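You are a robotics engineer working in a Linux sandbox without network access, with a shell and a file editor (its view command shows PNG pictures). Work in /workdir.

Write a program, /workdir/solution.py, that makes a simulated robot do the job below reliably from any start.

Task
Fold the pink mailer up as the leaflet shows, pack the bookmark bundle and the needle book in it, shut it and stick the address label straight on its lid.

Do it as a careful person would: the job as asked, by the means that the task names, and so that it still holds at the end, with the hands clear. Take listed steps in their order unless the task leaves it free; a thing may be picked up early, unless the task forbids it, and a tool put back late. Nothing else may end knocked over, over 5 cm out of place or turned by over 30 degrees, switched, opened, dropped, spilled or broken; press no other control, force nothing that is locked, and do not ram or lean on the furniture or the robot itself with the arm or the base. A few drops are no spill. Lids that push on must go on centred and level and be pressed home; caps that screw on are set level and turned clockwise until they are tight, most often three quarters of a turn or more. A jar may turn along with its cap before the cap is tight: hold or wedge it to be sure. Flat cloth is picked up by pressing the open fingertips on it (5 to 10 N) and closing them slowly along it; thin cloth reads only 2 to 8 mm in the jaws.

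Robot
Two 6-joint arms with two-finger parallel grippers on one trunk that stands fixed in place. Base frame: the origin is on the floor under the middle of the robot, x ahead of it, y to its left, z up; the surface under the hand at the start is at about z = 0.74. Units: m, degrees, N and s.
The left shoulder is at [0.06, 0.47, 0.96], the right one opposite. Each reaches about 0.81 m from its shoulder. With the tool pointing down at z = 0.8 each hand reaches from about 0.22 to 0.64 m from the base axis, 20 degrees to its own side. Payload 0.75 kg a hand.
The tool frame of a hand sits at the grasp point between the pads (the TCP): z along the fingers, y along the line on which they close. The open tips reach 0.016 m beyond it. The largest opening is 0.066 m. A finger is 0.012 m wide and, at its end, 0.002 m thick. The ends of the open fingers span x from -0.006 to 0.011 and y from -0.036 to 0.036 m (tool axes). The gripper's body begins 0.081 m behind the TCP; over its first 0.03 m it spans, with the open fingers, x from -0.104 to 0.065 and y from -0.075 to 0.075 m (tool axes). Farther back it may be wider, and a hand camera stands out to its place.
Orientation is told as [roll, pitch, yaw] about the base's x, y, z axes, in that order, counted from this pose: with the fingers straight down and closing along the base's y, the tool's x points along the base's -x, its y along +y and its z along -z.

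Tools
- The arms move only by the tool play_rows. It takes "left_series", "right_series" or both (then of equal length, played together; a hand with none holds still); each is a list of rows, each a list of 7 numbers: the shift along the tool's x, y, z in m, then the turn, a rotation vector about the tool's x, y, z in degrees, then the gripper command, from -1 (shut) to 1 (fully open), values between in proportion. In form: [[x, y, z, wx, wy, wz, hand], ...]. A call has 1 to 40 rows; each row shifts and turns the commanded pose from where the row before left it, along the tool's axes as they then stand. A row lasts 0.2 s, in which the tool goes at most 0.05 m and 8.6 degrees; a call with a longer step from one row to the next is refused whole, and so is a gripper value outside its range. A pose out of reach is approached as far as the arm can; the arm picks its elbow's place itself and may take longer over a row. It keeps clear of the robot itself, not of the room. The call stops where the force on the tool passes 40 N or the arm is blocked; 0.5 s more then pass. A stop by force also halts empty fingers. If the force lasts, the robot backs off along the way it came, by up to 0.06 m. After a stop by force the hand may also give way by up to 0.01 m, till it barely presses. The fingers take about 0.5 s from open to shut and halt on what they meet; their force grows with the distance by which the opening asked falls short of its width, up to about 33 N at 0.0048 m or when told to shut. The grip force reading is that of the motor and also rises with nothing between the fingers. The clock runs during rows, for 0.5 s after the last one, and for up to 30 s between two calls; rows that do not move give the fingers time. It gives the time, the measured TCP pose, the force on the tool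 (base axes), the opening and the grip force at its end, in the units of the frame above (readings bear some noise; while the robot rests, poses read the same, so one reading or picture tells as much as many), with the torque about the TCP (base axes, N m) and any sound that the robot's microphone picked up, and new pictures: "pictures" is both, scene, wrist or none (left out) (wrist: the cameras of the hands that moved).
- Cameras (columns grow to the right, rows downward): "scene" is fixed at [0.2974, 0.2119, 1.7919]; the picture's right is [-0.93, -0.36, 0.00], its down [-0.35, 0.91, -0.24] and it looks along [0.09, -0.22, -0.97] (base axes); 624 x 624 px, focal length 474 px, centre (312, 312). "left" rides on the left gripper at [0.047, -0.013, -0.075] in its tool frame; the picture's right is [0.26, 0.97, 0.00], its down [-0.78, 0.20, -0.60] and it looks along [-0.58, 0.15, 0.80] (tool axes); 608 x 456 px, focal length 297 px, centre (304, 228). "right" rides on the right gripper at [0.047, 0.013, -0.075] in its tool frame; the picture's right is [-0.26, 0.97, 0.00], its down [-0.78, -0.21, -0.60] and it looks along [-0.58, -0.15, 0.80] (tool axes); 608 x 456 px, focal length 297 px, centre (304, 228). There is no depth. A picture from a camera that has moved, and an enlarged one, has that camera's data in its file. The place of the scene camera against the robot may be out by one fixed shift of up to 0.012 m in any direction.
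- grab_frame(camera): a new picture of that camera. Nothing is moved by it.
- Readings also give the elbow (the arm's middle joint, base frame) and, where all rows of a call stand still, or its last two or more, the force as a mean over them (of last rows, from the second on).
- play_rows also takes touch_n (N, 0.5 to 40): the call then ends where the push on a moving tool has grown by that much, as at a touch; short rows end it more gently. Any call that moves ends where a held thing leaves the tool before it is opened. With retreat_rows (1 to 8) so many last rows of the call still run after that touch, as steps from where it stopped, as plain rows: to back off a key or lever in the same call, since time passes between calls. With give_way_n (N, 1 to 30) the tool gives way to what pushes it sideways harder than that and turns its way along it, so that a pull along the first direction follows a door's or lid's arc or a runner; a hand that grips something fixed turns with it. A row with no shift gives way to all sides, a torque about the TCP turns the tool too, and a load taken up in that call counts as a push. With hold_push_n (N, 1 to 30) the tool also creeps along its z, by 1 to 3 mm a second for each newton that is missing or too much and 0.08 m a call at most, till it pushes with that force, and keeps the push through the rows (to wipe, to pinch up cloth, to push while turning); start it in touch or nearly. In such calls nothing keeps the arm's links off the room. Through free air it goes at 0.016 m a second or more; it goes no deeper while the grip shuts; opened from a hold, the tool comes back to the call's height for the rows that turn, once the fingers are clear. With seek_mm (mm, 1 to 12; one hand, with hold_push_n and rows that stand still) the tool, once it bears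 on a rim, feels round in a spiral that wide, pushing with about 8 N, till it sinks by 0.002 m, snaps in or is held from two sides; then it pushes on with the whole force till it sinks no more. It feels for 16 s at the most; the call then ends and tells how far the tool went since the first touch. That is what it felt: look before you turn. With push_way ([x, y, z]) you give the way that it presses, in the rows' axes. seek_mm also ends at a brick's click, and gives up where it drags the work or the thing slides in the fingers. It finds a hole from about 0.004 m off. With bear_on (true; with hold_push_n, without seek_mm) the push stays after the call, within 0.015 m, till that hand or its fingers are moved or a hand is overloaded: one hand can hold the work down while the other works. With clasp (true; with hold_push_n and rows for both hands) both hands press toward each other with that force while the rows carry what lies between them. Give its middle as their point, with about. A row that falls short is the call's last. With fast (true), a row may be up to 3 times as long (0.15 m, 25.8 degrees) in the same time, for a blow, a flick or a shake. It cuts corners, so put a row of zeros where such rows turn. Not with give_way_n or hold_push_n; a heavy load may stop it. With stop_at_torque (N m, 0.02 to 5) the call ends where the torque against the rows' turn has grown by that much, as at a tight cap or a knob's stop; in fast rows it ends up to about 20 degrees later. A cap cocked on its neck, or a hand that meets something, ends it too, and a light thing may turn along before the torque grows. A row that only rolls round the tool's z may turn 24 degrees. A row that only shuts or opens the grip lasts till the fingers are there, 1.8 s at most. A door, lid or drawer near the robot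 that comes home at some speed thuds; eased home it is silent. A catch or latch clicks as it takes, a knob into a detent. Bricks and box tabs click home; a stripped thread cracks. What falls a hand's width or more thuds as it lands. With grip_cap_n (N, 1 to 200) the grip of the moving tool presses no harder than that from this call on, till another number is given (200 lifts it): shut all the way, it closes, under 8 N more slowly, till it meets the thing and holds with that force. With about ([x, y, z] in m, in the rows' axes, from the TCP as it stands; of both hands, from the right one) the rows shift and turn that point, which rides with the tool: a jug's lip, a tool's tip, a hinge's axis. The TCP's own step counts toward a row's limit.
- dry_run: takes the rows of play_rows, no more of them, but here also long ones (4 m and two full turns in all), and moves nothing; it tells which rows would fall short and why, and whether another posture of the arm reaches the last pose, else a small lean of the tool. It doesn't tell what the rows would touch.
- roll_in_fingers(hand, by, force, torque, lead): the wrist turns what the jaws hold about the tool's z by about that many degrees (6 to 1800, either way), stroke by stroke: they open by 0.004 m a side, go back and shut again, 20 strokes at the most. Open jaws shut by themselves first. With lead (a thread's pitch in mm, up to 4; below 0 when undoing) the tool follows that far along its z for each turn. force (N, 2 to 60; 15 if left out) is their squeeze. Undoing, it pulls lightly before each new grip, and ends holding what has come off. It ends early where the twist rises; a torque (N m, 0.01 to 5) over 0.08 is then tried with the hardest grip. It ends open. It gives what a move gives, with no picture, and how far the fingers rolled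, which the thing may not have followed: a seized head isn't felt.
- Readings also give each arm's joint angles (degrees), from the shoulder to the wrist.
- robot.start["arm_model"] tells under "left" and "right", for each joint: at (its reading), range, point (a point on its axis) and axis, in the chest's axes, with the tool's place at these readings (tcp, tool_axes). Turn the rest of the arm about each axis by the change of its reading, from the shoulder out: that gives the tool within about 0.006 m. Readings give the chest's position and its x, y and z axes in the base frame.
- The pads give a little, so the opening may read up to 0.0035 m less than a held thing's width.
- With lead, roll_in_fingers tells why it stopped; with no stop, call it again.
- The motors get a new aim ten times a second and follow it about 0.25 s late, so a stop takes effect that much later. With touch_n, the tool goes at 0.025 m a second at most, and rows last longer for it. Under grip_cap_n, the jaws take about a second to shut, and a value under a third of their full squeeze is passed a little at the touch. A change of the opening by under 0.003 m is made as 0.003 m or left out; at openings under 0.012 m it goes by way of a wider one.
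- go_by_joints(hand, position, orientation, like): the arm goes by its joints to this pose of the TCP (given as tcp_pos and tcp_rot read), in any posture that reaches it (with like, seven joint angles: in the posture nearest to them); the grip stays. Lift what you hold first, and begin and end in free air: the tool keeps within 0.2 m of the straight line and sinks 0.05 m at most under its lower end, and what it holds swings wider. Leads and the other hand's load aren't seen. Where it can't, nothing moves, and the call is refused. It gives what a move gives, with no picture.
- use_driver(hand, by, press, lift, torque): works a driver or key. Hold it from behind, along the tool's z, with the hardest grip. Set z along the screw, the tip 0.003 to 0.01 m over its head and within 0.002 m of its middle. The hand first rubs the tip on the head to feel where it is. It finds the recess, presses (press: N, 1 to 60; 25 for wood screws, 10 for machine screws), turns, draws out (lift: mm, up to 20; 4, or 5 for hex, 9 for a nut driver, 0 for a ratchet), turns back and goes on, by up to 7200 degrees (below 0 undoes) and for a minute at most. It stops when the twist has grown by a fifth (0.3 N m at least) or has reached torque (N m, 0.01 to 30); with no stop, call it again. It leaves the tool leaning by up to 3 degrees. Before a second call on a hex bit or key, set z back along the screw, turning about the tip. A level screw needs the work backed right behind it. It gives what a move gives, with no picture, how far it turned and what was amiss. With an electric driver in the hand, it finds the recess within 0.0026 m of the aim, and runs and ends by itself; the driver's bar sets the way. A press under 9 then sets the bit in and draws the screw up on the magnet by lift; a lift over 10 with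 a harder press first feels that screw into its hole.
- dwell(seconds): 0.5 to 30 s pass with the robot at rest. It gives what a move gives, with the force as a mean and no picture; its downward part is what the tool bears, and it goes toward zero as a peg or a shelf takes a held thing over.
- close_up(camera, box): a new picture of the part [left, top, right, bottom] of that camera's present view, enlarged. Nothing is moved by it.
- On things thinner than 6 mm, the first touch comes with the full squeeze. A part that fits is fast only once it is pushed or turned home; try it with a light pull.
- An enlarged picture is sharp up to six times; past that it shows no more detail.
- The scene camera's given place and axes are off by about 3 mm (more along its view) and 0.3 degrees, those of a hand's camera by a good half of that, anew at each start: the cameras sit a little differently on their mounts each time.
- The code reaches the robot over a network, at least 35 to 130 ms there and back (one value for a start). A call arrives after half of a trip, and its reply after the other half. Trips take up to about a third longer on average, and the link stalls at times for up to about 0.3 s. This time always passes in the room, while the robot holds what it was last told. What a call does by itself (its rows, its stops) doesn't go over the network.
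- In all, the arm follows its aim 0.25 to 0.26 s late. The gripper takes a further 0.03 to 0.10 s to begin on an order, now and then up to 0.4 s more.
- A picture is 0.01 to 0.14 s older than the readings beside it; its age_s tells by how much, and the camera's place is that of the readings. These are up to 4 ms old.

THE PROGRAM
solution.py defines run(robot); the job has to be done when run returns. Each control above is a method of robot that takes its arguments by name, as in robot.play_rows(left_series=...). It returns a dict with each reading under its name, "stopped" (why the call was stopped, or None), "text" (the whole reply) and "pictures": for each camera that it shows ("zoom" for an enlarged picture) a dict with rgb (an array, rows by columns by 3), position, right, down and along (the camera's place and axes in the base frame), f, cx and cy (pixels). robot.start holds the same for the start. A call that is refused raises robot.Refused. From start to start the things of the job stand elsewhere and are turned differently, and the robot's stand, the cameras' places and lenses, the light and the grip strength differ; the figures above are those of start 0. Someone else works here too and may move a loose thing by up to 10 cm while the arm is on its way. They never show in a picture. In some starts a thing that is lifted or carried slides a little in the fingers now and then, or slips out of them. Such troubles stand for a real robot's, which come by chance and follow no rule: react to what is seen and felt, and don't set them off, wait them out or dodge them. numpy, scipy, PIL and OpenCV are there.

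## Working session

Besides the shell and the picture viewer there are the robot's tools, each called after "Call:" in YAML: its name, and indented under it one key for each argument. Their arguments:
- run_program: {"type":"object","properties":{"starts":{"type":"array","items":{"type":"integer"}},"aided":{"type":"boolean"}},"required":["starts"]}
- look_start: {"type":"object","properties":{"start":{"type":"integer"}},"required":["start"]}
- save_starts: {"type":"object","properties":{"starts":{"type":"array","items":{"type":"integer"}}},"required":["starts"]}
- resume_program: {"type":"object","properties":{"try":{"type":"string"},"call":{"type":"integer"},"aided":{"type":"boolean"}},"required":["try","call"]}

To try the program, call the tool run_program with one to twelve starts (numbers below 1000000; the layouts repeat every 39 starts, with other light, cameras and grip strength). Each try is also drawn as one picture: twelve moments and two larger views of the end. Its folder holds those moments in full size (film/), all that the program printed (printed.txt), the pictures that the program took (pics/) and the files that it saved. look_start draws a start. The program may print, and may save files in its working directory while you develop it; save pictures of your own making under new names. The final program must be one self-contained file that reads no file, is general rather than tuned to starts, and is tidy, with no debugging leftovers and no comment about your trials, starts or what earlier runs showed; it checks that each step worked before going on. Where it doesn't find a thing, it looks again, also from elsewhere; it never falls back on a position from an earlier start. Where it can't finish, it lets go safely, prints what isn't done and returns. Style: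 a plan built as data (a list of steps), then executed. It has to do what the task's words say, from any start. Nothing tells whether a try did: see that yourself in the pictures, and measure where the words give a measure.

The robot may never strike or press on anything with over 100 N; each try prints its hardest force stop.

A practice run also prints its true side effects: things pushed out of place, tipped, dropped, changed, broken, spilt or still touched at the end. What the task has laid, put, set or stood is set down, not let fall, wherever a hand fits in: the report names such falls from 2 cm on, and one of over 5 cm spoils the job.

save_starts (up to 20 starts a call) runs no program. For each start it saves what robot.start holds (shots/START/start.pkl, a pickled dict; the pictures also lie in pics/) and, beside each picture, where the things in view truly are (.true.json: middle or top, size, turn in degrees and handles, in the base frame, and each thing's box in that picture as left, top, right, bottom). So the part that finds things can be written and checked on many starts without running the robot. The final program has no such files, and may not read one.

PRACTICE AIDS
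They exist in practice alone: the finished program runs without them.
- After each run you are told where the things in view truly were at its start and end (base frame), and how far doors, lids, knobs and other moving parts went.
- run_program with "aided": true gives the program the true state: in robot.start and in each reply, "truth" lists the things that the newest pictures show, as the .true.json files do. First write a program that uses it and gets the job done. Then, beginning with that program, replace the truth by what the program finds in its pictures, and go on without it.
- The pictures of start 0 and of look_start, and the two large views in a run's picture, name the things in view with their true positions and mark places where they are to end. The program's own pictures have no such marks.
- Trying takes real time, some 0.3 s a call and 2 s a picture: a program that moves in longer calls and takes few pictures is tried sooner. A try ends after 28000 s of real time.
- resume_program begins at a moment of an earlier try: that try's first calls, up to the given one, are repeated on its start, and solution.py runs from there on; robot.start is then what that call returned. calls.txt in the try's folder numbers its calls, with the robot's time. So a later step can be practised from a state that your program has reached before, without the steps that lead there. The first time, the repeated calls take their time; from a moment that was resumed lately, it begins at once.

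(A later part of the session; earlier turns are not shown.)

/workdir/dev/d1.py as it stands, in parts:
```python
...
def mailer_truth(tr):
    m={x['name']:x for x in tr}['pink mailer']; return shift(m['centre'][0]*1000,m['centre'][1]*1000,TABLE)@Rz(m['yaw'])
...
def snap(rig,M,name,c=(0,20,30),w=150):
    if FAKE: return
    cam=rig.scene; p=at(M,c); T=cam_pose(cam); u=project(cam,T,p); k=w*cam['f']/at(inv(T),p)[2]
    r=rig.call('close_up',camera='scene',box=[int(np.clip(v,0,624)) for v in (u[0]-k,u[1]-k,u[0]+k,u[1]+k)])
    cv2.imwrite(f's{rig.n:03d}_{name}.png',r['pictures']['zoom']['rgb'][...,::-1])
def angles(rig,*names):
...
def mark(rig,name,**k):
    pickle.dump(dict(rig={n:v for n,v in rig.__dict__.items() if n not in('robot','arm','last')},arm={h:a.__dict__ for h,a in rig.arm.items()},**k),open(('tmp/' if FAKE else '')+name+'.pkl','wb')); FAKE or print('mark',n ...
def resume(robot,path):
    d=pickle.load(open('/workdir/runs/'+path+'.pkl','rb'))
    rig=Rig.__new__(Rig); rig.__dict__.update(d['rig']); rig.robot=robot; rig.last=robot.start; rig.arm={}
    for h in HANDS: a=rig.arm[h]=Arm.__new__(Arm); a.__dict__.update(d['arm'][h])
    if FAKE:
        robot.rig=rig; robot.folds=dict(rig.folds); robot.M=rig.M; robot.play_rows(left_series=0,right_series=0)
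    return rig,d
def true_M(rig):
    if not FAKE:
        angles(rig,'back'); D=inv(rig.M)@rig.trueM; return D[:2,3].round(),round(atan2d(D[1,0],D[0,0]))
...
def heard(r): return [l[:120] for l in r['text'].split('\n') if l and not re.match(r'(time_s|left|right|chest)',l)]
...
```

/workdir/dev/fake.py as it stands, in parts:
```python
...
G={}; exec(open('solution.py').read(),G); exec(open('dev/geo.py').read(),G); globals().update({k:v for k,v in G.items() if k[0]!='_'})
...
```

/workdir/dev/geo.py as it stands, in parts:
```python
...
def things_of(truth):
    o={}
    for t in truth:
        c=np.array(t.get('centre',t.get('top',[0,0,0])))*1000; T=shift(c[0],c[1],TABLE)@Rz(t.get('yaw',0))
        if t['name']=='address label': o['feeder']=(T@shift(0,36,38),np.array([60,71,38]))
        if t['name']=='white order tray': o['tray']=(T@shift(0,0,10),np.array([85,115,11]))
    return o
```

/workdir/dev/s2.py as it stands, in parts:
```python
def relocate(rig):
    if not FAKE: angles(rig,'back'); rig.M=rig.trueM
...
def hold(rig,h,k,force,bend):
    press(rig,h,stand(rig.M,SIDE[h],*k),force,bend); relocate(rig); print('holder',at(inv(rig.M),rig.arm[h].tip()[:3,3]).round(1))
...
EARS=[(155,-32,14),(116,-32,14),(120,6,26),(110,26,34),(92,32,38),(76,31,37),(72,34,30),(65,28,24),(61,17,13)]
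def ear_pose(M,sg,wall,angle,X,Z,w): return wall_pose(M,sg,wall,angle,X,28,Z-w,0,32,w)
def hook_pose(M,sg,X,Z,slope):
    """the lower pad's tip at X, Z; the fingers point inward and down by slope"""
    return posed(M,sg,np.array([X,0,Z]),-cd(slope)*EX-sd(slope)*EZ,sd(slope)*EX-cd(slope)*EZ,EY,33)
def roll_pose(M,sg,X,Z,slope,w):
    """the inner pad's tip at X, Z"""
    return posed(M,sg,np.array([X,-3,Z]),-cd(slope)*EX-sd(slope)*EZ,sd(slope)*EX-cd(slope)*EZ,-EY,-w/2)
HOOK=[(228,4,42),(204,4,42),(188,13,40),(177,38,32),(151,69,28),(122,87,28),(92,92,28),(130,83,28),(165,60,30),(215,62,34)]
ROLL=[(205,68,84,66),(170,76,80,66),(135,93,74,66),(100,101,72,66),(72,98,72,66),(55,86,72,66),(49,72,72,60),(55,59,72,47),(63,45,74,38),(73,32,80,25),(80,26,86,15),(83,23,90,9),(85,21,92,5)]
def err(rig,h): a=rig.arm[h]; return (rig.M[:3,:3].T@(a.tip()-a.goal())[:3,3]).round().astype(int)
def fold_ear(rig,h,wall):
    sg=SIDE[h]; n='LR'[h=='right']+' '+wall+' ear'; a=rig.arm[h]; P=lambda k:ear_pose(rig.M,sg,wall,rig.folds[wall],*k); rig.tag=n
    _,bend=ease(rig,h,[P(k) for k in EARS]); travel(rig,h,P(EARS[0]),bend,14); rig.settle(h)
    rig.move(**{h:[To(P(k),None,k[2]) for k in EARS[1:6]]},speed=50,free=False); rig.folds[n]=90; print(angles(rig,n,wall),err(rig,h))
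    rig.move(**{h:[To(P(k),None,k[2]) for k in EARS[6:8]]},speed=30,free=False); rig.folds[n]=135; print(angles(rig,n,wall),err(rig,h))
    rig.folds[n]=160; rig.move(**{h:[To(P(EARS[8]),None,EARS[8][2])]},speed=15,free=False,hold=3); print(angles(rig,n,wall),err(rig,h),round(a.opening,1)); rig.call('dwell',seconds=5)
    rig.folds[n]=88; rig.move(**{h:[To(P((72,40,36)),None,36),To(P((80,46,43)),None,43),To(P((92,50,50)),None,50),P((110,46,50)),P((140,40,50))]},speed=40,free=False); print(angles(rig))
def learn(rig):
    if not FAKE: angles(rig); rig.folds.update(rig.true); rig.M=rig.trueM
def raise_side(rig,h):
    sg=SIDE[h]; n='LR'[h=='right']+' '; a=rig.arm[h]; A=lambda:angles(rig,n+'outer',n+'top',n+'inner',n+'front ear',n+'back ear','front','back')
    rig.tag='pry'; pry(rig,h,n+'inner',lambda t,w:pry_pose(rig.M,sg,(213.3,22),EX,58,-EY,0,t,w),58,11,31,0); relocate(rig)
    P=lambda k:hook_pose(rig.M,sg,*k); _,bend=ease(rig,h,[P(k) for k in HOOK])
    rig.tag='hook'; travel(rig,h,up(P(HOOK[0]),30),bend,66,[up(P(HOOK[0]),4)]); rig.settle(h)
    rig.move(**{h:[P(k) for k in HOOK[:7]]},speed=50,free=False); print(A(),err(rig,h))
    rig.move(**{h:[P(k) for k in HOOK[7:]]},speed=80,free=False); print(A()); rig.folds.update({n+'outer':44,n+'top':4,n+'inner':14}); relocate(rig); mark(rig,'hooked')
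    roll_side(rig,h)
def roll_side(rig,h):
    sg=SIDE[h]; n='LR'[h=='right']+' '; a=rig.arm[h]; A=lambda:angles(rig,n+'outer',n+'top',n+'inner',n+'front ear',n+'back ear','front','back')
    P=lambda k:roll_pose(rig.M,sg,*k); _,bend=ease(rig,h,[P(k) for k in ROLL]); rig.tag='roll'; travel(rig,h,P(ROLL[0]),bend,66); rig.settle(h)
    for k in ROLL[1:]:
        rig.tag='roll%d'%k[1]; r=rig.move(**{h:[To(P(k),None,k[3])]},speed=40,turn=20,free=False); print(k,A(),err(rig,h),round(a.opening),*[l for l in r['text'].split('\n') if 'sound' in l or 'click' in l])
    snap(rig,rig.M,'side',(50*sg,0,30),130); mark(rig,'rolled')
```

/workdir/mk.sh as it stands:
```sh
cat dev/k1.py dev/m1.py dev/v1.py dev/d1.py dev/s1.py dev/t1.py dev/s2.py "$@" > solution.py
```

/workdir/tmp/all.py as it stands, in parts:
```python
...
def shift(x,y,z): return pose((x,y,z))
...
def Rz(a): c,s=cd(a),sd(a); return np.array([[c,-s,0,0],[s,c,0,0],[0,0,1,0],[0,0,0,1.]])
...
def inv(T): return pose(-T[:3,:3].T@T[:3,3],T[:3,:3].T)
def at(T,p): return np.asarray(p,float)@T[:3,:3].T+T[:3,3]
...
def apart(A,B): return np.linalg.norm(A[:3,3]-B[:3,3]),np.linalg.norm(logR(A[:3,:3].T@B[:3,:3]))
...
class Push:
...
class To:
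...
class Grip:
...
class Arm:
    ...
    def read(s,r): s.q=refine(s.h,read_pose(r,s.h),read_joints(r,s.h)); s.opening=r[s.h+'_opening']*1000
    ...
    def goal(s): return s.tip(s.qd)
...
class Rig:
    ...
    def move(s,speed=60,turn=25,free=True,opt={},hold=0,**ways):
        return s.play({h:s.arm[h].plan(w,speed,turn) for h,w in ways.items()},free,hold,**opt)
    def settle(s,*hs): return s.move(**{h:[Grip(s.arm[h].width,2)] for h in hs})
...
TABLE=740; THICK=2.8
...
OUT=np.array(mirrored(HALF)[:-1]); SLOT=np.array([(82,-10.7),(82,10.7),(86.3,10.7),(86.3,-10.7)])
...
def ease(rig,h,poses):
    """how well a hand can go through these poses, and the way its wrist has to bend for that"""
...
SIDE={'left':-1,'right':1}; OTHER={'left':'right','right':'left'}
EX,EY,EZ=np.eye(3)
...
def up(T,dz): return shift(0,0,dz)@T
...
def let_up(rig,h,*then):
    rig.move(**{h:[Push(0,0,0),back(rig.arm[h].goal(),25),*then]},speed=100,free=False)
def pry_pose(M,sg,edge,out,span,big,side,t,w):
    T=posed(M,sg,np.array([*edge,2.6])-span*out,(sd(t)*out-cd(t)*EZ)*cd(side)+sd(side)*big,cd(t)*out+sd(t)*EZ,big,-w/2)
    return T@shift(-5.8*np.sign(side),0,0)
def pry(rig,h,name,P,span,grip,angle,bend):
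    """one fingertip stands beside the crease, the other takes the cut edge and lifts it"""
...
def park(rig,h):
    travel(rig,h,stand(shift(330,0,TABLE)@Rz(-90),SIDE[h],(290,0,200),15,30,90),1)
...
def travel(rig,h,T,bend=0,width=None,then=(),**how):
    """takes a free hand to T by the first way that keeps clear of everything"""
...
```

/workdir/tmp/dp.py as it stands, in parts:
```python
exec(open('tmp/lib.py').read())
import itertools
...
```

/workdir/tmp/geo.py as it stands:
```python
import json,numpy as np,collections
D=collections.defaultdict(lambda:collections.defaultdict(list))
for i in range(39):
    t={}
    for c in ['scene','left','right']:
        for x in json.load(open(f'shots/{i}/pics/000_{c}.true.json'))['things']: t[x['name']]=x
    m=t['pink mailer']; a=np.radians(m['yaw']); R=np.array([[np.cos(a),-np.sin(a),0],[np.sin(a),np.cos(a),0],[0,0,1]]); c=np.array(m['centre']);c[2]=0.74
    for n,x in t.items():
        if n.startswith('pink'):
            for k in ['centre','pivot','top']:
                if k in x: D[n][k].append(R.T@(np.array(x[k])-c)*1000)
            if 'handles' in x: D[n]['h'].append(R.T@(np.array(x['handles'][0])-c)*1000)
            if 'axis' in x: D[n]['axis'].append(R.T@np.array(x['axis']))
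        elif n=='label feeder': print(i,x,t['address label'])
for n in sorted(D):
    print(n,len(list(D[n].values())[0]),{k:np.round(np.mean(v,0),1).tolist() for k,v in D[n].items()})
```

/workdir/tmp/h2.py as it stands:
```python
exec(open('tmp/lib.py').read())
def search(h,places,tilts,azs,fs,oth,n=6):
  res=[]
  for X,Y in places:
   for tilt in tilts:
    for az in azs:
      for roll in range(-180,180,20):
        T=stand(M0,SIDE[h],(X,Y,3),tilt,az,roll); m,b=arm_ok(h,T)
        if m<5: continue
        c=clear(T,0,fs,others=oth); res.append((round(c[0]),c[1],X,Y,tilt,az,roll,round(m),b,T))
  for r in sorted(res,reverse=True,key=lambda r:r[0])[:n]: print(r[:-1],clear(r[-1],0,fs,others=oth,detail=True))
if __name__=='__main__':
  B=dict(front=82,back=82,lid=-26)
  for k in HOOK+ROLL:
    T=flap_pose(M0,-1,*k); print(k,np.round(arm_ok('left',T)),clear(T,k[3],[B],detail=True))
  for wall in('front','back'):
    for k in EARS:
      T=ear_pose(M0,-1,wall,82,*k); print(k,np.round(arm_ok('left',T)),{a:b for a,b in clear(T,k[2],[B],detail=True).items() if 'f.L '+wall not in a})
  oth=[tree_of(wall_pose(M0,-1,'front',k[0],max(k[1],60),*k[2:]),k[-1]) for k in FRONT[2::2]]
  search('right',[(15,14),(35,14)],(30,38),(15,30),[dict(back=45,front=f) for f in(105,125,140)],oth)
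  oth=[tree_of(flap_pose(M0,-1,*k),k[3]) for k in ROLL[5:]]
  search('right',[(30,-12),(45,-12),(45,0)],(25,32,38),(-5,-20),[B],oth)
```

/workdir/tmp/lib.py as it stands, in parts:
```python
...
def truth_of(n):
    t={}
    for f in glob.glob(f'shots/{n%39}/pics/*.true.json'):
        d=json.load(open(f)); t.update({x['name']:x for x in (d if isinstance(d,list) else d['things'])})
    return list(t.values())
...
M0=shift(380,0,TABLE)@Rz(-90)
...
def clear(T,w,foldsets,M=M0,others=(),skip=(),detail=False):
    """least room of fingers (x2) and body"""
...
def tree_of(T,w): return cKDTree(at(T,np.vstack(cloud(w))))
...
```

```bash
cd /workdir
cat > tmp/g2.py <<'E'
exec(open('tmp/h2.py').read().split("if __name__")[0]); M0=shift(370,0,TABLE)@Rz(-90); clear.__defaults__=(M0,)+clear.__defaults__[1:]
B={'back':88,'front':88,'lid':-31,'L back ear':90,'L front ear':90,'L outer':90,'L top':90,'L inner':90,'L wing':12}
oth=[tree_of(roll_pose(M0,1,*k),k[3]) for k in ROLL[4:]]+[tree_of(ear_pose(M0,1,w,88,*k),k[2]) for k in EARS[5::2]+EARS[-1:] for w in('front','back')]
search('left',[(15,0),(25,0),(35,0),(25,-10),(25,10)],(10,15,20,25),(15,0,-20,-40),[B],oth,8)
E
time python3 tmp/g2.py
```

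```text
(-4, 'f.L top', 25, 0, 25, -20, 160, 8, 1) {'front': 6, 'lid': 6, 'L front ear': 8, 'f.L front ear': 5, 'L outer': 7, 'f.L outer': 9, 'L top': 6, 'f.L top': -4, 'L inner': 8, 'f.L inner': -3, 'L wing': 0, 'hand': -3}
(-4, 'f.L top', 25, -10, 25, -20, 160, 7, 1) {'front': 8, 'f.front': 12, 'lid': 13, 'L front ear': 10, 'f.L front ear': 5, 'L outer': 8, 'f.L outer': 9, 'L top': 7, 'f.L top': -4, 'L inner': 9, 'f.L inner': -3, 'L wing': 8, 'hand': -3}
(-6, 'hand', 35, 0, 15, -20, 160, 20, 1) {'lid': 2, 'f.L front ear': 14, 'f.L top': 6, 'f.L inner': 5, 'L wing': -1, 'hand': -6}
(-7, 'hand', 35, 0, 20, -40, 140, 9, 1) {'front': 11, 'L front ear': 13, 'f.L front ear': 7, 'L outer': 11, 'f.L outer': 10, 'L top': 11, 'f.L top': 1, 'L inner': 12, 'f.L inner': -1, 'L wing': 13, 'hand': -7}
(-7, 'hand', 25, -10, 20, 0, -180, 21, 1) {'lid': -2, 'L top': 15, 'f.L top': 9, 'f.L inner': 8, 'L wing': -5, 'hand': -7}
(-8, 'hand', 15, 0, 10, 0, -180, 14, 1) {'lid': -8, 'L wing': 14, 'hand': -8}
(-8, 'hand', 15, 0, 25, 0, -40, 20, 1) {'front': 8, 'back': 4, 'lid': -5, 'L front ear': 9, 'L back ear': 4, 'L outer': 1, 'L top': 0, 'f.L top': 4, 'L inner': 3, 'f.L inner': 4, 'L wing': -1, 'hand': -8}
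(-8, 'hand', 25, 0, 10, 0, -180, 16, 1) {'lid': -8, 'L wing': 5, 'hand': -8}
real	0m49.935s
user	0m50.032s
sys	0m0.068s
```

```bash
cd /workdir; python3 - <<'E'
s=open('dev/s2.py').read()
i=s.index('def raise_side'); s=s[:i]
s=s.replace("(63,45,74,38),(73,32,80,25),(80,26,86,15),(83,23,90,9),(85,21,92,5)]","(63,48,74,38),(73,37,80,25),(79,33,86,17)]")
s+='''def raise_side(rig,h):
    sg=SIDE[h]; n='LR'[h=='right']+' '; a=rig.arm[h]; A=lambda:angles(rig,n+'outer',n+'top',n+'inner','front','back')
    rig.tag='pry'; pry(rig,h,n+'inner',lambda t,w:pry_pose(rig.M,sg,(213.3,-22),EX,58,-EY,0,t,w),58,11,31,0); relocate(rig)
    P=lambda k:hook_pose(rig.M,sg,*k); _,bend=ease(rig,h,[P(k) for k in HOOK])
    rig.tag='hook'; travel(rig,h,up(P(HOOK[0]),30),bend,66,[up(P(HOOK[0]),4)]); rig.settle(h)
    rig.move(**{h:[P(k) for k in HOOK[:7]]},speed=50,free=False); print(A(),err(rig,h))
    rig.move(**{h:[P(k) for k in HOOK[7:]]},speed=80,free=False); rig.folds.update({n+'outer':44,n+'top':4,n+'inner':14}); relocate(rig); mark(rig,'hooked'+n[0])
def roll_side(rig,h):
    sg=SIDE[h]; n='LR'[h=='right']+' '; a=rig.arm[h]; A=lambda:angles(rig,n+'outer',n+'top',n+'inner','front','back')
    P=lambda *k:roll_pose(rig.M,sg,*k); _,bend=ease(rig,h,[P(*k) for k in ROLL]); rig.tag='roll'; travel(rig,h,P(*ROLL[0]),bend,66); rig.settle(h)
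    rig.folds.update({n+'outer':90,n+'top':10,n+'inner':23}); rig.move(**{h:[To(P(*k),None,k[3]) for k in ROLL[1:5]]},speed=50,free=False)
    rig.folds.update({n+'top':70,n+'inner':31}); rig.move(**{h:[To(P(*k),None,k[3]) for k in ROLL[5:8]]},speed=50,free=False)
    rig.folds.update({n+'top':85,n+'inner':81,n+'front ear':90,n+'back ear':90}); rig.move(**{h:[To(P(*k),None,k[3]) for k in ROLL[8:]]},speed=30,turn=20,free=False); print(A(),err(rig,h))
    rig.folds.update({n+'top':90,n+'inner':90}); rig.held={h:9.6}; rig.tag='lock'
    rig.move(**{h:[To(P(84,37,90,10),None,0),Grip(0,5)]},speed=10,turn=20,free=False,opt=dict(grip_cap_n=20)); print(A(),err(rig,h),round(a.opening,1))
    r=rig.move(**{h:[P(84,11,90,10)]},speed=15,free=False); print(A(),heard(r)); rig.held={}
    rig.move(**{h:[Grip(24),P(84,75,90,10),To(P(85.5,69,90,0),None,0),Grip(0,2)]},free=False,opt=dict(grip_cap_n=200))
    r=rig.move(**{h:[P(85.5,62,90,0),Push(0,0,-32),Grip(0,2),Push(0,0,0),P(87.4,72,90,0)]},speed=15,free=False); print(A(),heard(r)); mark(rig,'locked'+n[0])
def hold_side(rig,h,Y=-3,down=10):
    P=shift(0,0,0)@roll_pose(rig.M,SIDE[h],87.4,18,90,0); rig.tag='holdside'
    if apart(rig.arm[h].goal(),up(P,54))[0]>15: travel(rig,h,up(P,60),1,30)
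    rig.move(**{h:[Grip(30,2),P]},free=False); rig.held={h:9.6}; rig.move(**{h:[Grip(0,4),Push(0,0,-down)]},free=False)
'''
open('dev/s2.py','w').write(s)
E
cat > dev/e26.py <<'E'
def run(robot):
    rig,_=resume(robot,'045_start24/ears'); K=((55,-4,3),32,-5,-140)
    let_up(rig,'right'); park(rig,'right'); hold(rig,'left',K,25,1)
    fold_ear(rig,'right','front'); learn(rig); fold_ear(rig,'right','back'); learn(rig)
    let_up(rig,'left'); park(rig,'left'); hold(rig,'right',K,25,1); mark(rig,'ears4')
    raise_side(rig,'left'); roll_side(rig,'left'); hold_side(rig,'left'); let_up(rig,'right'); learn(rig); mark(rig,'leftheld')
    raise_side(rig,'right'); roll_side(rig,'right'); print(angles(rig)); snap(rig,rig.M,'box')
E
sh mk.sh dev/e26.py; python3 dev/fake.py 24
```

```text
   L back ear 41 l l.fing-/L back ear:-9 l.fing+/L front ear:-6
   L back ear 2 l l.fing-/L back ear:-9 l.fing+/L front ear:-6
   L back ear 6 l l.fing-/L back ear:-14 l.fing+/L front ear:-11
   R front ear 25 r SING1 l.fing-/L back ear:-14 l.fing+/L front ear:-11
   R front ear 2 r l.fing-/L back ear:-14 l.fing+/L front ear:-11
   R front ear 14 r l.fing-/L back ear:-14 l.fing+/L front ear:-11 r.fing-/R front ear:-6 r.tip+/R front ear:-6 r.fing+/R front ear:-12
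   R front ear 4 r l.fing-/L back ear:-14 l.fing+/L front ear:-11 r.fing-/R front ear:-14 r.fing+/front:-4 r.fing+/R front ear:-5
   R front ear 6 r l.fing-/L back ear:-14 l.fing+/L front ear:-11 r.tip-/R front ear:-5 r.fing-/R front ear:-13 r.fing+/front:-4 r.fing+/R front ear:-4
   R front ear 13 r l.fing-/L back ear:-14 l.fing+/L front ear:-11 r.fing+/front:-4 r.fing+/R front ear:-4
   R back ear 55 r SING1 l.fing-/L back ear:-14 l.fing+/L front ear:-11 r.rail/feeder:-6 r.cam/feeder:-28 r.wrist/feeder:-12
   R back ear 2 r l.fing-/L back ear:-14 l.fing+/L front ear:-11 r.rail/feeder:-6 r.cam/feeder:-28 r.wrist/feeder:-12
   R back ear 14 r l.fing-/L back ear:-14 l.fing+/L front ear:-11 r.tip-/R back ear:-5 r.fing-/back:-3 r.fing-/R back ear:-12 r.fing-/R wing:-8 r.tip+/R back ear:-5 r.fing+/R back ear:-3 r.rail/feeder:-3 r.rail/R wing:2 r.cam/feeder:-18 r.wrist/feeder:-6
   R back ear 4 r l.fing-/L back ear:-14 l.fing+/L front ear:-11 r.fing-/back:-8 r.fing-/R back ear:-14 r.fing-/R wing:-10 r.fing+/R back ear:-11 r.rail/R wing:-11
   R back ear 6 r l.fing-/L back ear:-14 l.fing+/L front ear:-11 r.fing-/back:-9 r.fing-/R back ear:-15 r.fing-/R wing:-9 r.tip+/R back ear:-7 r.fing+/R back ear:-14 r.rail/R wing:-14
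   R back ear 13 r l.fing-/L back ear:-14 l.fing+/L front ear:-11 r.tip-/R back ear:-5 r.fing-/back:-7 r.fing-/R back ear:-7 r.fing-/R wing:-9 r.rail/feeder:-1 r.rail/R wing:-9 r.cam/feeder:-13 r.wrist/feeder:-4
   R back ear 5 l l.fing-/L back ear:-14 l.fing+/L front ear:-11 r.rail/feeder:-1 r.cam/feeder:-13 r.wrist/feeder:-4
   R back ear 29 l l.fing-/L back ear:-5 l.fing+/L front ear:-3 r.rail/feeder:-1 r.cam/feeder:-13 r.wrist/feeder:-4
   R back ear 40 r r.fing-/R front ear:-14 r.fing+/R front ear:-13 r.rail/feeder:-4 r.cam/feeder:-13 r.wrist/feeder:-4
   R back ear 2 r r.fing-/R front ear:-14 r.fing+/R front ear:-13
   R back ear 5 r r.fing-/R front ear:-14 r.fing+/R front ear:-14
   pry 27 l r.fing-/R front ear:-14 r.fing+/R front ear:-14
   pry 2 l r.fing-/R front ear:-14 r.fing+/R front ear:-14
   pry 6 l r.fing-/R front ear:-14 r.fing+/R front ear:-14
   pry 9 l r.fing-/R front ear:-14 r.fing+/R front ear:-14
   pry 13 l l.rail/front:0 l.rail/L front ear:4 r.fing-/R front ear:-14 r.fing+/R front ear:-14
   pry 10 l l.rail/front:0 l.rail/L front ear:4 r.fing-/R front ear:-14 r.fing+/R front ear:-14
   hook 35 l r.fing-/R front ear:-14 r.fing+/R front ear:-14
   hook 2 l r.fing-/R front ear:-14 r.fing+/R front ear:-14
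   hook 22 l r.fing-/R front ear:-14 r.fing+/R front ear:-14
   hook 10 l r.fing-/R front ear:-14 r.fing+/R front ear:-14
   roll 32 l r.fing-/R front ear:-14 r.fing+/R front ear:-14
   roll 2 l r.fing-/R front ear:-14 r.fing+/R front ear:-14
   roll 15 l r.fing-/R front ear:-14 r.fing+/R front ear:-14
   roll 7 l r.fing-/R front ear:-14 r.fing+/R front ear:-14
   roll 6 l l.tip+/L inner:-5 l.fing+/L inner:-4 r.fing-/R front ear:-14 r.fing+/R front ear:-14
   lock 8 l l.fing+/L top:-3 l.fing+/L inner:-6 r.fing-/R front ear:-14 r.fing+/R front ear:-14
   lock 9 l l.tip+/L inner:-5 l.fing+/L top:-3 l.fing+/L inner:-5 r.fing-/R front ear:-14 r.fing+/R front ear:-14
   lock 12 l r.fing-/R front ear:-14 r.fing+/R front ear:-14
   lock 15 l r.fing-/R front ear:-14 r.fing+/R front ear:-14
   holdside 7 l r.fing-/R front ear:-14 r.fing+/R front ear:-14
   holdside 7 l l.fing+/L inner:-3 r.fing-/R front ear:-14 r.fing+/R front ear:-14
   holdside 5 r l.fing+/L inner:-3 r.fing-/R front ear:-14 r.fing+/R front ear:-14
   pry 54 r l.fing+/L inner:-3 r.fing-/front:-6 r.tip+/R back ear:-5
   pry 2 r l.fing+/L inner:-3
   pry 5 r l.fing+/L inner:-3
   pry 9 r l.fing+/L front ear:-4 l.fing+/L top:-3 l.fing+/L inner:-8
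   pry 13 r l.fing+/L front ear:-4 l.fing+/L top:-3 l.fing+/L inner:-8 r.rail/front:0 r.rail/R front ear:3
   pry 10 r l.fing+/L front ear:-4 l.fing+/L top:-3 l.fing+/L inner:-8 r.rail/front:1 r.rail/R front ear:3
   hook 35 r l.fing+/L front ear:-4 l.fing+/L top:-3 l.fing+/L inner:-8 r.fing-/feeder:-2 r.rail/feeder:-13
   hook 2 r l.fing+/L front ear:-4 l.fing+/L top:-3 l.fing+/L inner:-8 r.fing-/feeder:-2 r.rail/feeder:-13
   hook 22 r l.fing+/L front ear:-4 l.fing+/L top:-3 l.fing+/L inner:-8 r.fing-/feeder:-2 r.fing-/R inner:-2 r.rail/feeder:-13 r.D405/feeder:4
   hook 10 r l.fing+/L front ear:-4 l.fing+/L top:-3 l.fing+/L inner:-8 r.rail/feeder:-1
   roll 29 r l.fing+/L front ear:-4 l.fing+/L top:-3 l.fing+/L inner:-8 r.rail/feeder:-1
   roll 2 r l.fing+/L front ear:-4 l.fing+/L top:-3 l.fing+/L inner:-8
   roll 15 r l.fing+/L front ear:-4 l.fing+/L top:-3 l.fing+/L inner:-8
   roll 7 r l.fing+/L front ear:-4 l.fing+/L top:-3 l.fing+/L inner:-8 r.tip-/R inner:-5
   roll 6 r l.fing+/L front ear:-4 l.fing+/L top:-3 l.fing+/L inner:-8 r.tip-/R inner:-7 r.fing-/R top:-3 r.fing-/R inner:-9
   lock 8 r l.fing+/L front ear:-4 l.fing+/L top:-3 l.fing+/L inner:-8 r.fing-/R front ear:-3 r.fing-/R outer:-2 r.fing-/R top:-3 r.fing-/R inner:-8
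   lock 9 r l.fing+/L front ear:-4 l.fing+/L top:-3 l.fing+/L inner:-8 r.fing-/R front ear:-6 r.fing-/R outer:-2 r.fing-/R top:-3 r.fing-/R inner:-9
   lock 12 r l.fing+/L front ear:-4 l.fing+/L top:-3 l.fing+/L inner:-8
   lock 15 r l.fing+/L front ear:-4 l.fing+/L top:-3 l.fing+/L inner:-8
rows 846
```

```bash
cd /workdir; cat > tmp/g3.py <<'E'
exec(open('tmp/lib.py').read())
import matplotlib; matplotlib.use('Agg')
E
cat > tmp/g3.py <<'E'
exec(open('tmp/lib.py').read())
im=np.full((5*330,8*200,3),255,np.uint8)
for n in range(39):
    t=truth_of(n); th=things_of(t); ox,oy=(n%8)*200,(n//8)*330
    px=lambda P:np.c_[ox+(P[:,0]-130)*.3,oy+165-P[:,1]*.28].astype(np.int32)
    row=[n]
    for k,(T,hf) in th.items():
        P=at(T,np.array([(-1,-1,0),(1,-1,0),(1,1,0),(-1,1,0)])*hf); cv2.polylines(im,[px(P)],True,(0,0,0) if k=='feeder' else (200,0,0))
        row.append((k[0],int(P[:,1].max() if k=='feeder' else P[:,1].min()),int(P[P[:,1].argmax() if k=='feeder' else P[:,1].argmin(),0])))
    M=mailer_truth(t); cv2.polylines(im,[px(at(M,np.c_[OUT,0*OUT[:,0]]))],True,(100,100,255))
    cv2.polylines(im,[px(at(shift(370,0,0)@Rz(-90),np.c_[OUT,0*OUT[:,0]]))],True,(0,200,0))
    cv2.putText(im,str(n),(ox,oy+20),0,.6,(0,0,0)); print(*row,end=' | ' if n%3<2 else '\n')
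cv2.imwrite('tmp/m.png',im)
E
python3 tmp/g3.py
```

```text
0 ('f', -316, 470) ('t', 177, 472) | 1 ('f', -327, 333) | 2 ('f', -301, 473)
3 ('f', -345, 529) | 4 ('f', -335, 385) | 5 ('f', -289, 448) ('t', 177, 404)
6 ('f', -334, 322) ('t', 225, 280) | 7 ('f', -323, 384) | 8 ('f', -309, 430)
9 ('f', -301, 339) | 10 ('f', -245, 459) ('t', 274, 445) | 11 ('f', -345, 475)
12 ('f', -340, 476) | 13 ('f', -241, 343) ('t', 271, 398) | 14 ('f', -257, 481) ('t', 218, 339)
15 ('f', -303, 485) | 16 ('f', -307, 400) ('t', 187, 612) | 17 ('f', -219, 475) ('t', 255, 462)
18 ('f', -288, 469) ('t', 229, 595) | 19 ('f', -285, 310) ('t', 259, 413) | 20 ('f', -201, 454)
21 ('f', -307, 414) | 22 ('f', -183, 423) | 23 ('f', -335, 417)
24 ('f', -208, 413) ('t', 325, 374) | 25 ('f', -306, 304) ('t', 194, 405) | 26 ('f', -263, 332)
27 ('f', -220, 455) | 28 ('f', -280, 316) ('t', 274, 271) | 29 ('f', -227, 306)
30 ('f', -167, 332) | 31 ('f', -198, 483) | 32 ('f', -203, 448) ('t', 313, 437)
33 ('f', -226, 373) | 34 ('f', -156, 341) ('t', 355, 454) | 35 ('f', -181, 455) ('t', 285, 344)
36 ('f', -208, 411) ('t', 278, 534) | 37 ('f', -267, 372) | 38 ('f', -233, 505) ('t', 302, 397)
```

View /workdir/tmp/m.png

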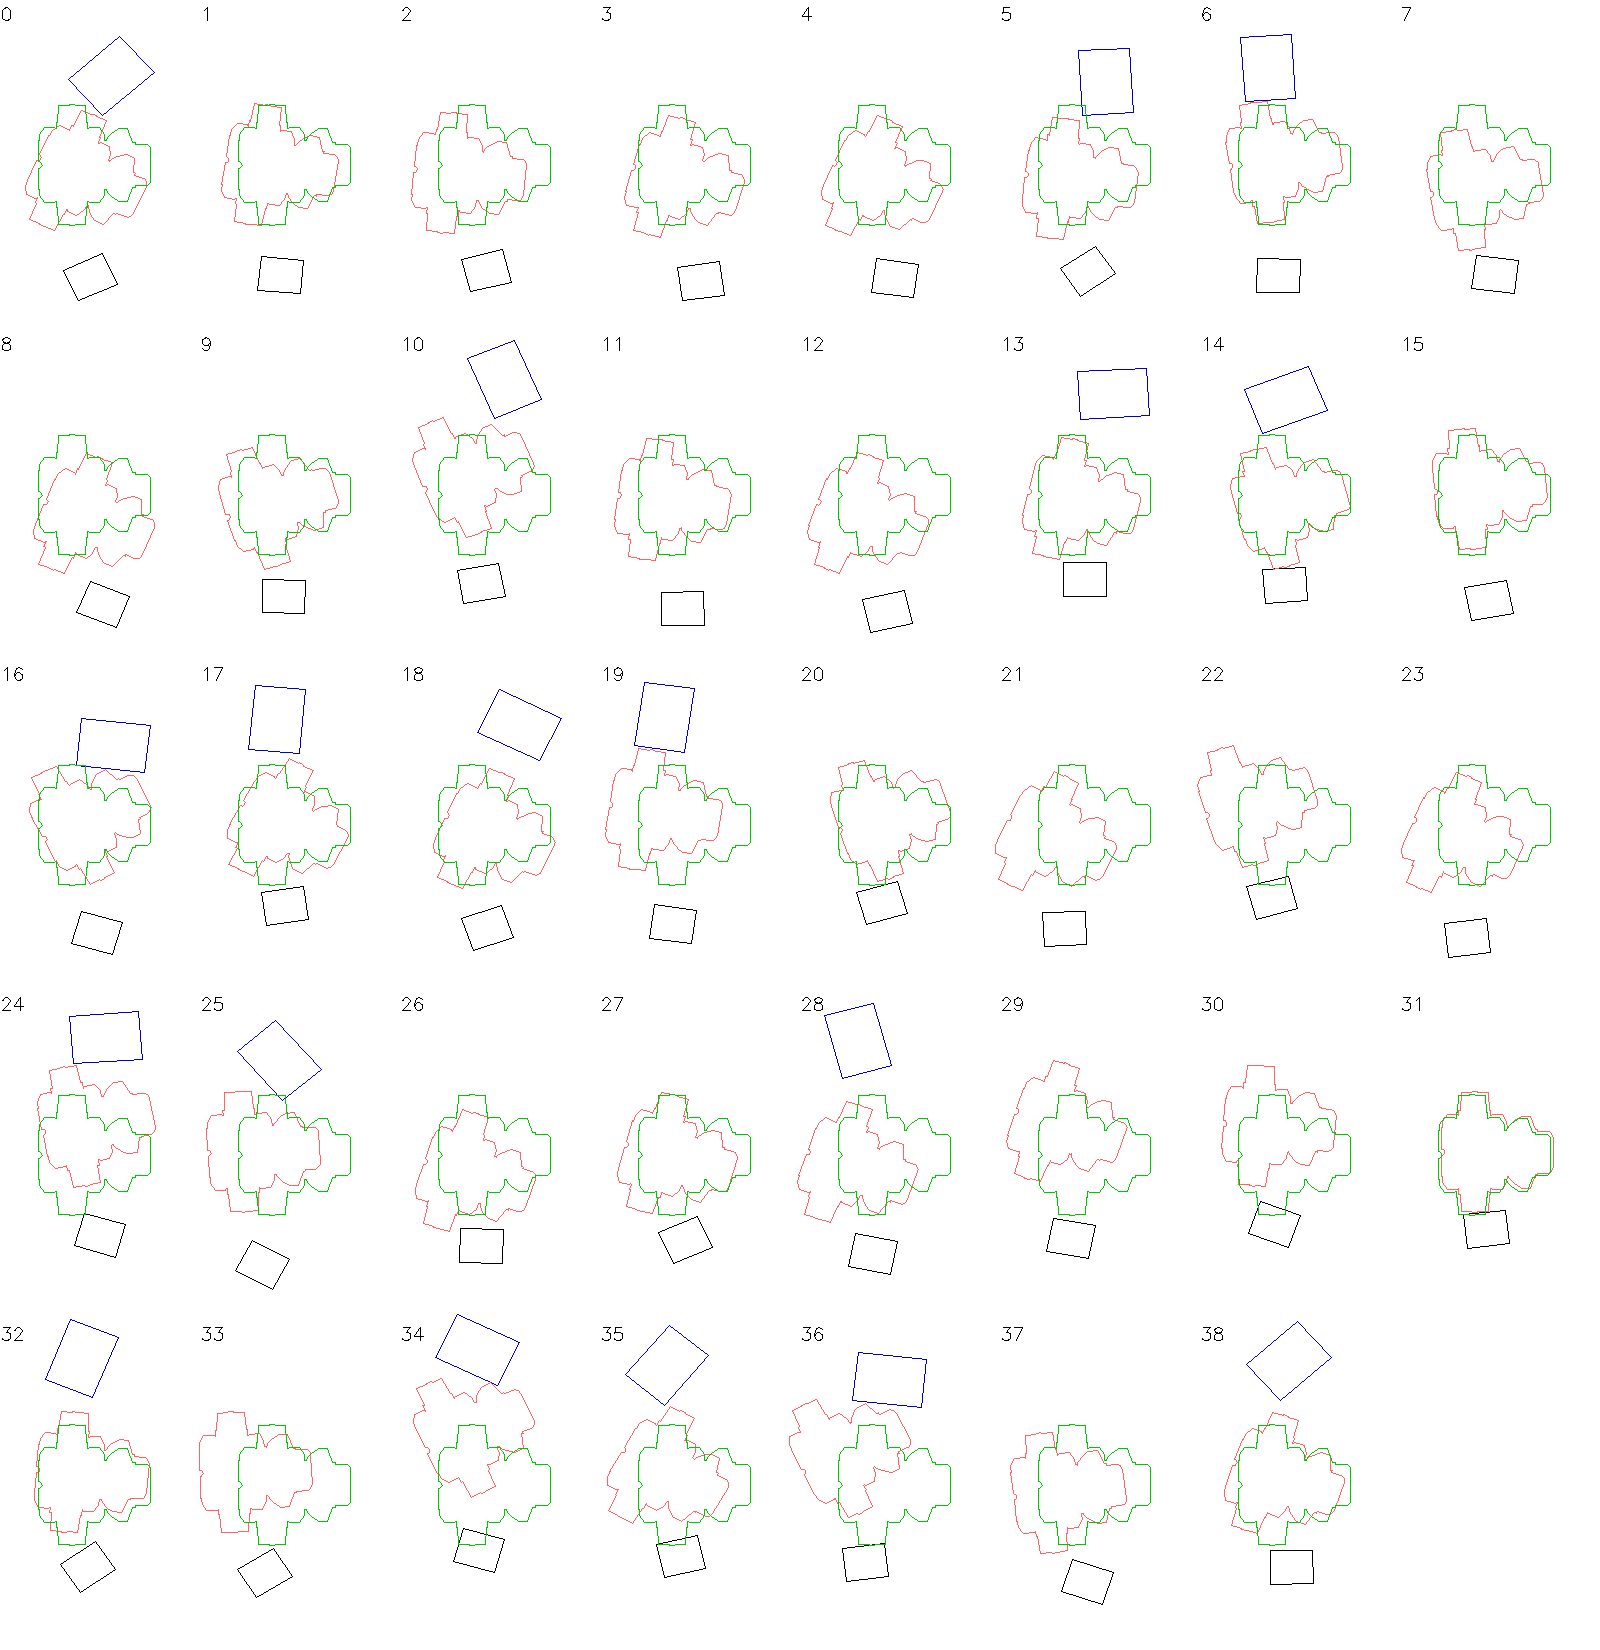

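```bash
cd /workdir; python3 - <<'E'
s=open('dev/s2.py').read()
s=s.replace("HOOK=[(228,4,42),(204,4,42),(188,13,40),(177,38,32),","HOOK=[(223,4,57),(204,4,55),(189,14,46),(177,38,35),")
s+='''def drag(rig,h,goal,down=22):
    a=rig.arm[h]; rig.tag='drag'; rig.move(**{h:[Push(0,0,-1)]},free=False); T=goal@inv(rig.M)@a.goal(); rig.M=goal
    rig.move(**{h:[T,Push(0,0,-down)]},speed=60,turn=15,free=False); print('dragged',true_M(rig)); relocate(rig)
'''
open('dev/s2.py','w').write(s)
E
cat > dev/e26.py <<'E'
def run(robot):
    rig,_=resume(robot,'045_start24/ears'); G=lambda y:shift(370,y,TABLE)@Rz(-90)
    raise_side(rig,'left'); roll_side(rig,'left'); hold_side(rig,'left'); let_up(rig,'right'); park(rig,'right'); learn(rig); mark(rig,'leftheld')
    drag(rig,'left',G(137))
    fold_ear(rig,'right','front'); learn(rig); fold_ear(rig,'right','back'); learn(rig); mark(rig,'ears4')
    raise_side(rig,'right'); drag(rig,'left',G(60)); roll_side(rig,'right'); print(angles(rig)); snap(rig,rig.M,'box')
E
sh mk.sh dev/e26.py; python3 dev/fake.py 24 | sed -E 's/ [lr]\.(fing|tip)[+-]\/[LR] (front ear|back ear|inner|top|outer):-?[0-9]+//g' | awk 'NF>3'
```

```text
   pry 13 l l.rail/front:0 l.rail/L front ear:4
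   pry 10 l l.rail/front:0 l.rail/L front ear:4
   R front ear 21 r SING2
   R front ear 2 r
   R front ear 14 r
   R front ear 4 r r.fing+/front:-6
   R front ear 6 r r.fing+/front:-6
   R front ear 13 r r.fing+/front:-6
   R back ear 55 r SING2
   R back ear 2 r
   R back ear 14 r r.tip-/back:-5 r.fing-/back:-4 r.fing-/R wing:-7 r.rail/R wing:2
   R back ear 4 r r.fing-/back:-8 r.fing-/R wing:-10 r.rail/R wing:-9
   R back ear 6 r r.fing-/back:-9 r.fing-/R wing:-10 r.rail/R wing:-13
   R back ear 13 r r.fing-/back:-5 r.fing-/R wing:-10 r.rail/R wing:-8Traceback (most recent call last):
  File "/workdir/dev/fake.py", line 38, in <module>
    f=Fake(int(sys.argv[1])); G['run'](f); print('rows',f.rows)
                              ~~~~~~~~^^^
  File "<string>", line 559, in run
  File "<string>", line 531, in raise_side
  File "<string>", line 372, in pry
  File "<string>", line 183, in move
  File "<string>", line 125, in plan
  File "<string>", line 99, in solve
OutOfReach: the right hand cannot reach [348. -44. 756.]
```

```bash
cd /workdir; python3 - <<'E'
s=open('dev/s2.py').read()
s=s.replace("""def raise_side(rig,h):
    sg=SIDE[h]; n='LR'[h=='right']+' '; a=rig.arm[h]; A=lambda:angles(rig,n+'outer',n+'top',n+'inner','front','back')
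    rig.tag='pry'; pry(rig,h,n+'inner',lambda t,w:pry_pose(rig.M,sg,(213.3,-22),EX,58,-EY,0,t,w),58,11,31,0); relocate(rig)
""","""def pry_side(rig,h):
    rig.tag='pry'; pry(rig,h,'LR'[h=='right']+' inner',lambda t,w:pry_pose(rig.M,SIDE[h],(213.3,-22),EX,58,-EY,0,t,w),58,11,29,0); relocate(rig)
def raise_side(rig,h):
    sg=SIDE[h]; n='LR'[h=='right']+' '; a=rig.arm[h]; A=lambda:angles(rig,n+'outer',n+'top',n+'inner','front','back')
""")
open('dev/s2.py','w').write(s)
E
cat > dev/e26.py <<'E'
def run(robot):
    rig,_=resume(robot,'045_start24/ears'); G=lambda y:shift(370,y,TABLE)@Rz(-90)
    pry_side(rig,'left'); raise_side(rig,'left'); roll_side(rig,'left'); hold_side(rig,'left'); let_up(rig,'right'); park(rig,'right'); learn(rig); mark(rig,'leftheld')
    drag(rig,'left',G(55)); pry_side(rig,'right'); drag(rig,'left',G(137))
    fold_ear(rig,'right','front'); learn(rig); fold_ear(rig,'right','back'); learn(rig); mark(rig,'ears4')
    raise_side(rig,'right'); drag(rig,'left',G(60)); roll_side(rig,'right'); print(angles(rig)); snap(rig,rig.M,'box')
E
sh mk.sh dev/e26.py; cat > fk.sh <<'E'
python3 dev/fake.py "$@" 2>&1 | sed -E 's/ [lr]\.(fing|tip)[+-]\/[LR] (front ear|back ear|inner|top|outer):-?[0-9]+//g' | grep -E '/|SING|rows|Error|Reach|tight|\['
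E
sh fk.sh 24 | tail -12
```

```text
   pry 10 r r.rail/front:0
   R front ear 30 r SING2
   R front ear 14 r r.cam/R inner:2
   R front ear 4 r r.fing+/front:-6
   R front ear 6 r r.fing+/front:-6
   R front ear 13 r r.fing+/front:-6 r.cam/R inner:3
   R back ear 55 r SING2
   R back ear 14 r r.tip-/back:-5 r.fing-/back:-4 r.fing-/R wing:-7 r.rail/R wing:2
   R back ear 4 r r.fing-/back:-8 r.fing-/R wing:-10 r.rail/R wing:-9
   R back ear 6 r r.fing-/back:-9 r.fing-/R wing:-10 r.rail/R wing:-13
   R back ear 13 r r.fing-/back:-5 r.fing-/R wing:-10 r.rail/R wing:-8
rows 710
```

Call:
resume_program:
  try: "045_start24"
  call: 188
  aided: true

```text
start 24: the program ran to its end; ended at 529 s after 119 calls; force stops 0; side effects: order box right inner is still touched; order box left side is still touched; order box left inner is still touched; picture: runs/054_start24/film.png
truly, at the start (base frame, m): pink mailer middle [0.38, 0.101, 0.741], turned -79.0 degrees; bookmark bundle middle [0.538, 0.422, 0.753], turned -84.0 degrees; pink mailer inside top [0.384, 0.102, 0.743], turned -79.0 degrees; needle book middle [0.433, 0.414, 0.753], turned -90.0 degrees; address label middle [0.429, -0.276, 0.815], turned -107.0 degrees; pink mailer right front ear middle [0.322, -0.022, 0.741], turned to -0.0 degrees (shut 90.0, open 0.0); pink mailer right outer wall middle [0.402, -0.017, 0.741], turned to -0.0 degrees (shut 90.0, open 0.0); pink mailer front wall middle [0.301, 0.086, 0.741], turned to 0.0 degrees (shut 90.0, open 0.0); pink mailer right wall top middle [0.409, -0.05, 0.741], turned to -0.0 degrees (shut 90.0, open 0.0); pink mailer right inner wall middle [0.414, -0.081, 0.741], turned to -0.0 degrees (shut 90.0, open 0.0);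 white order tray middle [0.483, 0.418, 0.746], turned -86.0 degrees; pink mailer left lid wing middle [0.519, 0.23, 0.741], turned to 0.0 degrees (shut 90.0, open 0.0); pink mailer left back ear middle [0.437, 0.224, 0.741], turned to 0.0 degrees (shut 90.0, open 0.0); pink mailer left inner wall middle [0.345, 0.283, 0.741], turned to -0.0 degrees (shut 90.0, open 0.0); pink mailer right back ear middle [0.479, 0.008, 0.741], turned to 0.0 degrees (shut 90.0, open 0.0); pink mailer left wall top middle [0.351, 0.252, 0.741], turned to -0.0 degrees (shut 90.0, open 0.0)
truly, at the end (base frame, m): pink mailer middle [0.372, 0.063, 0.742], turned -90.0 degrees; bookmark bundle middle [0.538, 0.422, 0.753], turned -84.0 degrees; pink mailer inside top [0.376, 0.063, 0.743], turned -90.0 degrees; needle book middle [0.433, 0.414, 0.753], turned -90.0 degrees; address label middle [0.429, -0.276, 0.815], turned -107.0 degrees; pink mailer left inner wall middle [0.372, 0.148, 0.772], turned to 86.8 degrees (shut 90.0, open 0.0); pink mailer left outer wall middle [0.372, 0.154, 0.771], turned to 90.0 degrees (shut 90.0, open 0.0); pink mailer right inner wall middle [0.372, -0.029, 0.805], turned to 40.5 degrees (shut 90.0, open 0.0); pink mailer left front ear middle [0.343, 0.151, 0.77], turned to 89.5 degrees (shut 90.0, open 0.0); pink mailer left wall top middle [0.372, 0.15, 0.8], turned to 93.7 degrees (shut 90.0, open 0.0); pink mailer left back ear middle [0.402, 0.151, 0.77], turned to 89.5 degrees (shut 90.0, open 0.0); pink mailer right wall top middle [0.372, -0.058, 0.794], turned to 66.2 degrees (shut 90.0, open 0.0); pink mailer right front ear middle [0.343, -0.025, 0.77], turned to 88.8 degrees (shut 90.0, open 0.0); pink mailer right outer wall middle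 [0.372, -0.044, 0.766], turned to 56.2 degrees (shut 90.0, open 0.0); pink mailer right back ear middle [0.401, -0.025, 0.77], turned to 86.8 degrees (shut 90.0, open 0.0); pink mailer right lid wing middle [0.449, -0.038, 0.844], turned to 0.9 degrees (shut 90.0, open 0.0)
truly, parts that move: pink mailer right front ear turns from 90 (shut) to 0 (open) degrees: -0 at the start, -26 to 161.7 on the way, 88.8 at the end; pink mailer right outer wall turns from 90 (shut) to 0 (open) degrees: -0 at the start, -0.7 to 90.5 on the way, 56.2 at the end; pink mailer front wall turns from 90 (shut) to 0 (open) degrees: 0 at the start, 0 to 89.9 on the way, 89.9 at the end; pink mailer right wall top turns from 90 (shut) to 0 (open) degrees: -0 at the start, -0.2 to 98.1 on the way, 66.2 at the end; pink mailer right inner wall turns from 90 (shut) to 0 (open) degrees: -0 at the start, -0 to 66.8 on the way, 40.5 at the end; pink mailer left lid wing turns from 90 (shut) to 0 (open) degrees: 0 at the start, 0 to 11.6 on the way, 11.3 at the end; pink mailer left back ear turns from 90 (shut) to 0 (open) degrees: 0 at the start, 0 to 97.5 on the way, 89.5 at the end; pink mailer left inner wall turns from 90 (shut) to 0 (open) degrees: -0 at the start, -0 to 100.8 on the way, 86.8 at the end
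pry L inner [ 0.6  0.3 -0.6] 59.5 58.1 LI=29 @[374  37 741]-91 LI=8 @[374  37 741]-91
front=88 back=82 LO=84 LT=6 LI=16 @[374  37 741]-91 [-2  0 -1]
mark hookedL 203
front=88 back=82 LO=89 LT=85 LI=81 @[374  37 741]-91 [1 1 3]
front=88 back=82 LO=90 LT=73 LI=99 @[374  37 741]-91 [2 1 0] 12.3
front=87 back=82 LO=90 LT=80 LI=101 @[374  37 741]-91 ['heard: click']
front=89 LO=90 LT=92 LI=87 @[374  37 741]-91 []
mark lockedL 218
mark leftheld 225
dragged (array([ 2., -1.]), 0)
pry R inner [ 0.6  0.9 -0.2] 55.6 54.9 RI=30 @[368  54 742]-90 RI=9 @[368  55 742]-90
dragged (array([4., 0.]), 0)
front=89 RFE=109 @[370 136 742]-90 [3 2 0]
front=90 RFE=138 @[371 136 742]-89 [ 2  0 -3]
front=90 RFE=161 @[372 137 742]-89 [ 0  2 -1] 11.5
front=90 back=89 RFE=95 RI=9 LFE=90 LBE=90 LO=90 LT=94 LI=87 LW=11 @[372 138 742]-89
back=89 RBE=112 @[371 138 742]-89 [ 2  0 -1]
back=89 RBE=131 @[371 138 743]-89 [ 6  7 -2]
back=89 RBE=157 @[371 139 744]-89 [ 7  8 -3] 11.5
front=90 RFE=95 RBE=92 RI=9 LFE=90 LO=90 LT=94 LI=86 @[369 139 742]-90
mark ears4 274
front=90 back=89 RO=81 RT=6 RI=17 @[369 139 742]-90 [ 2  1 -2]
mark hookedR 280
dragged (array([-4.,  3.]), 0)
STOP 291 stopped in row 6 (right hand): the held thing left the tool; the commanded pose 
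front=90 back=89 RO=89 RT=98 RI=62 @[373  64 741]-90 [-4  2  4]
front=90 back=89 RO=89 RT=98 RI=63 @[370  62 742]-90 [-4 -1  2] 16.4
front=90 back=89 RO=90 RT=94 RI=67 @[373  65 742]-90 []
front=90 back=89 RO=56 RT=66 RI=40 @[372  63 742]-90 []
mark lockedR 303
front=90 back=89 RO=56 RT=66 RI=40 LFE=90 LBE=90 LO=90 LT=94 LI=87 LW=11 @[372  63 742]-90
```

```bash
cd /workdir; python3 - <<'E'
s=open('dev/s2.py').read()
s=s.replace("(55,59,72,47),(63,48,74,38),(73,37,80,25),(79,33,86,17)]","(55,61,72,47),(63,52,74,38),(73,43,80,25),(79,40,86,17)]")
s=s.replace("""    rig.move(**{h:[To(P(84,37,90,10),None,0),Grip(0,5)]},speed=10,turn=20,free=False,opt=dict(grip_cap_n=20)); print(A(),err(rig,h),round(a.opening,1))
    r=rig.move(**{h:[P(84,11,90,10)]}""","""    for Z in(43,47,51):
        rig.move(**{h:[To(P(84,Z,90,10),None,0),Grip(0,5)]},speed=10,turn=20,free=False,opt=dict(grip_cap_n=22)); print(A(),err(rig,h),round(a.opening,1))
        if a.opening<10.5: break
    r=rig.move(**{h:[P(84,15,90,10)]}""")
open('dev/s2.py','w').write(s)
E
cat > dev/e26.py <<'E'
def run(robot):
    rig,_=resume(robot,'054_start24/hookedR'); G=lambda y:shift(370,y,TABLE)@Rz(-90)
    drag(rig,'left',G(60)); roll_side(rig,'right'); print(angles(rig)); park(rig,'right'); drag(rig,'left',G(20)); learn(rig); mark(rig,'tray'); snap(rig,rig.M,'box')
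E
sh mk.sh dev/e26.py; sh fk.sh 24 | tail -12
```

```text
   roll 2 r l.cam/L wing:-2
   roll 15 r l.cam/L wing:-2
   roll 6 r l.cam/L wing:-2
   roll 6 r l.cam/L wing:-2
   lock 7 r l.cam/L wing:-2
   lock 10 r l.cam/L wing:-2
   lock 11 r l.cam/L wing:-2
   lock 15 r l.cam/L wing:-2
   lock 25 r l.cam/L wing:-2
   drag 3 l l.cam/L wing:-2
   drag 7 l l.cam/L wing:-2
rows 154
```

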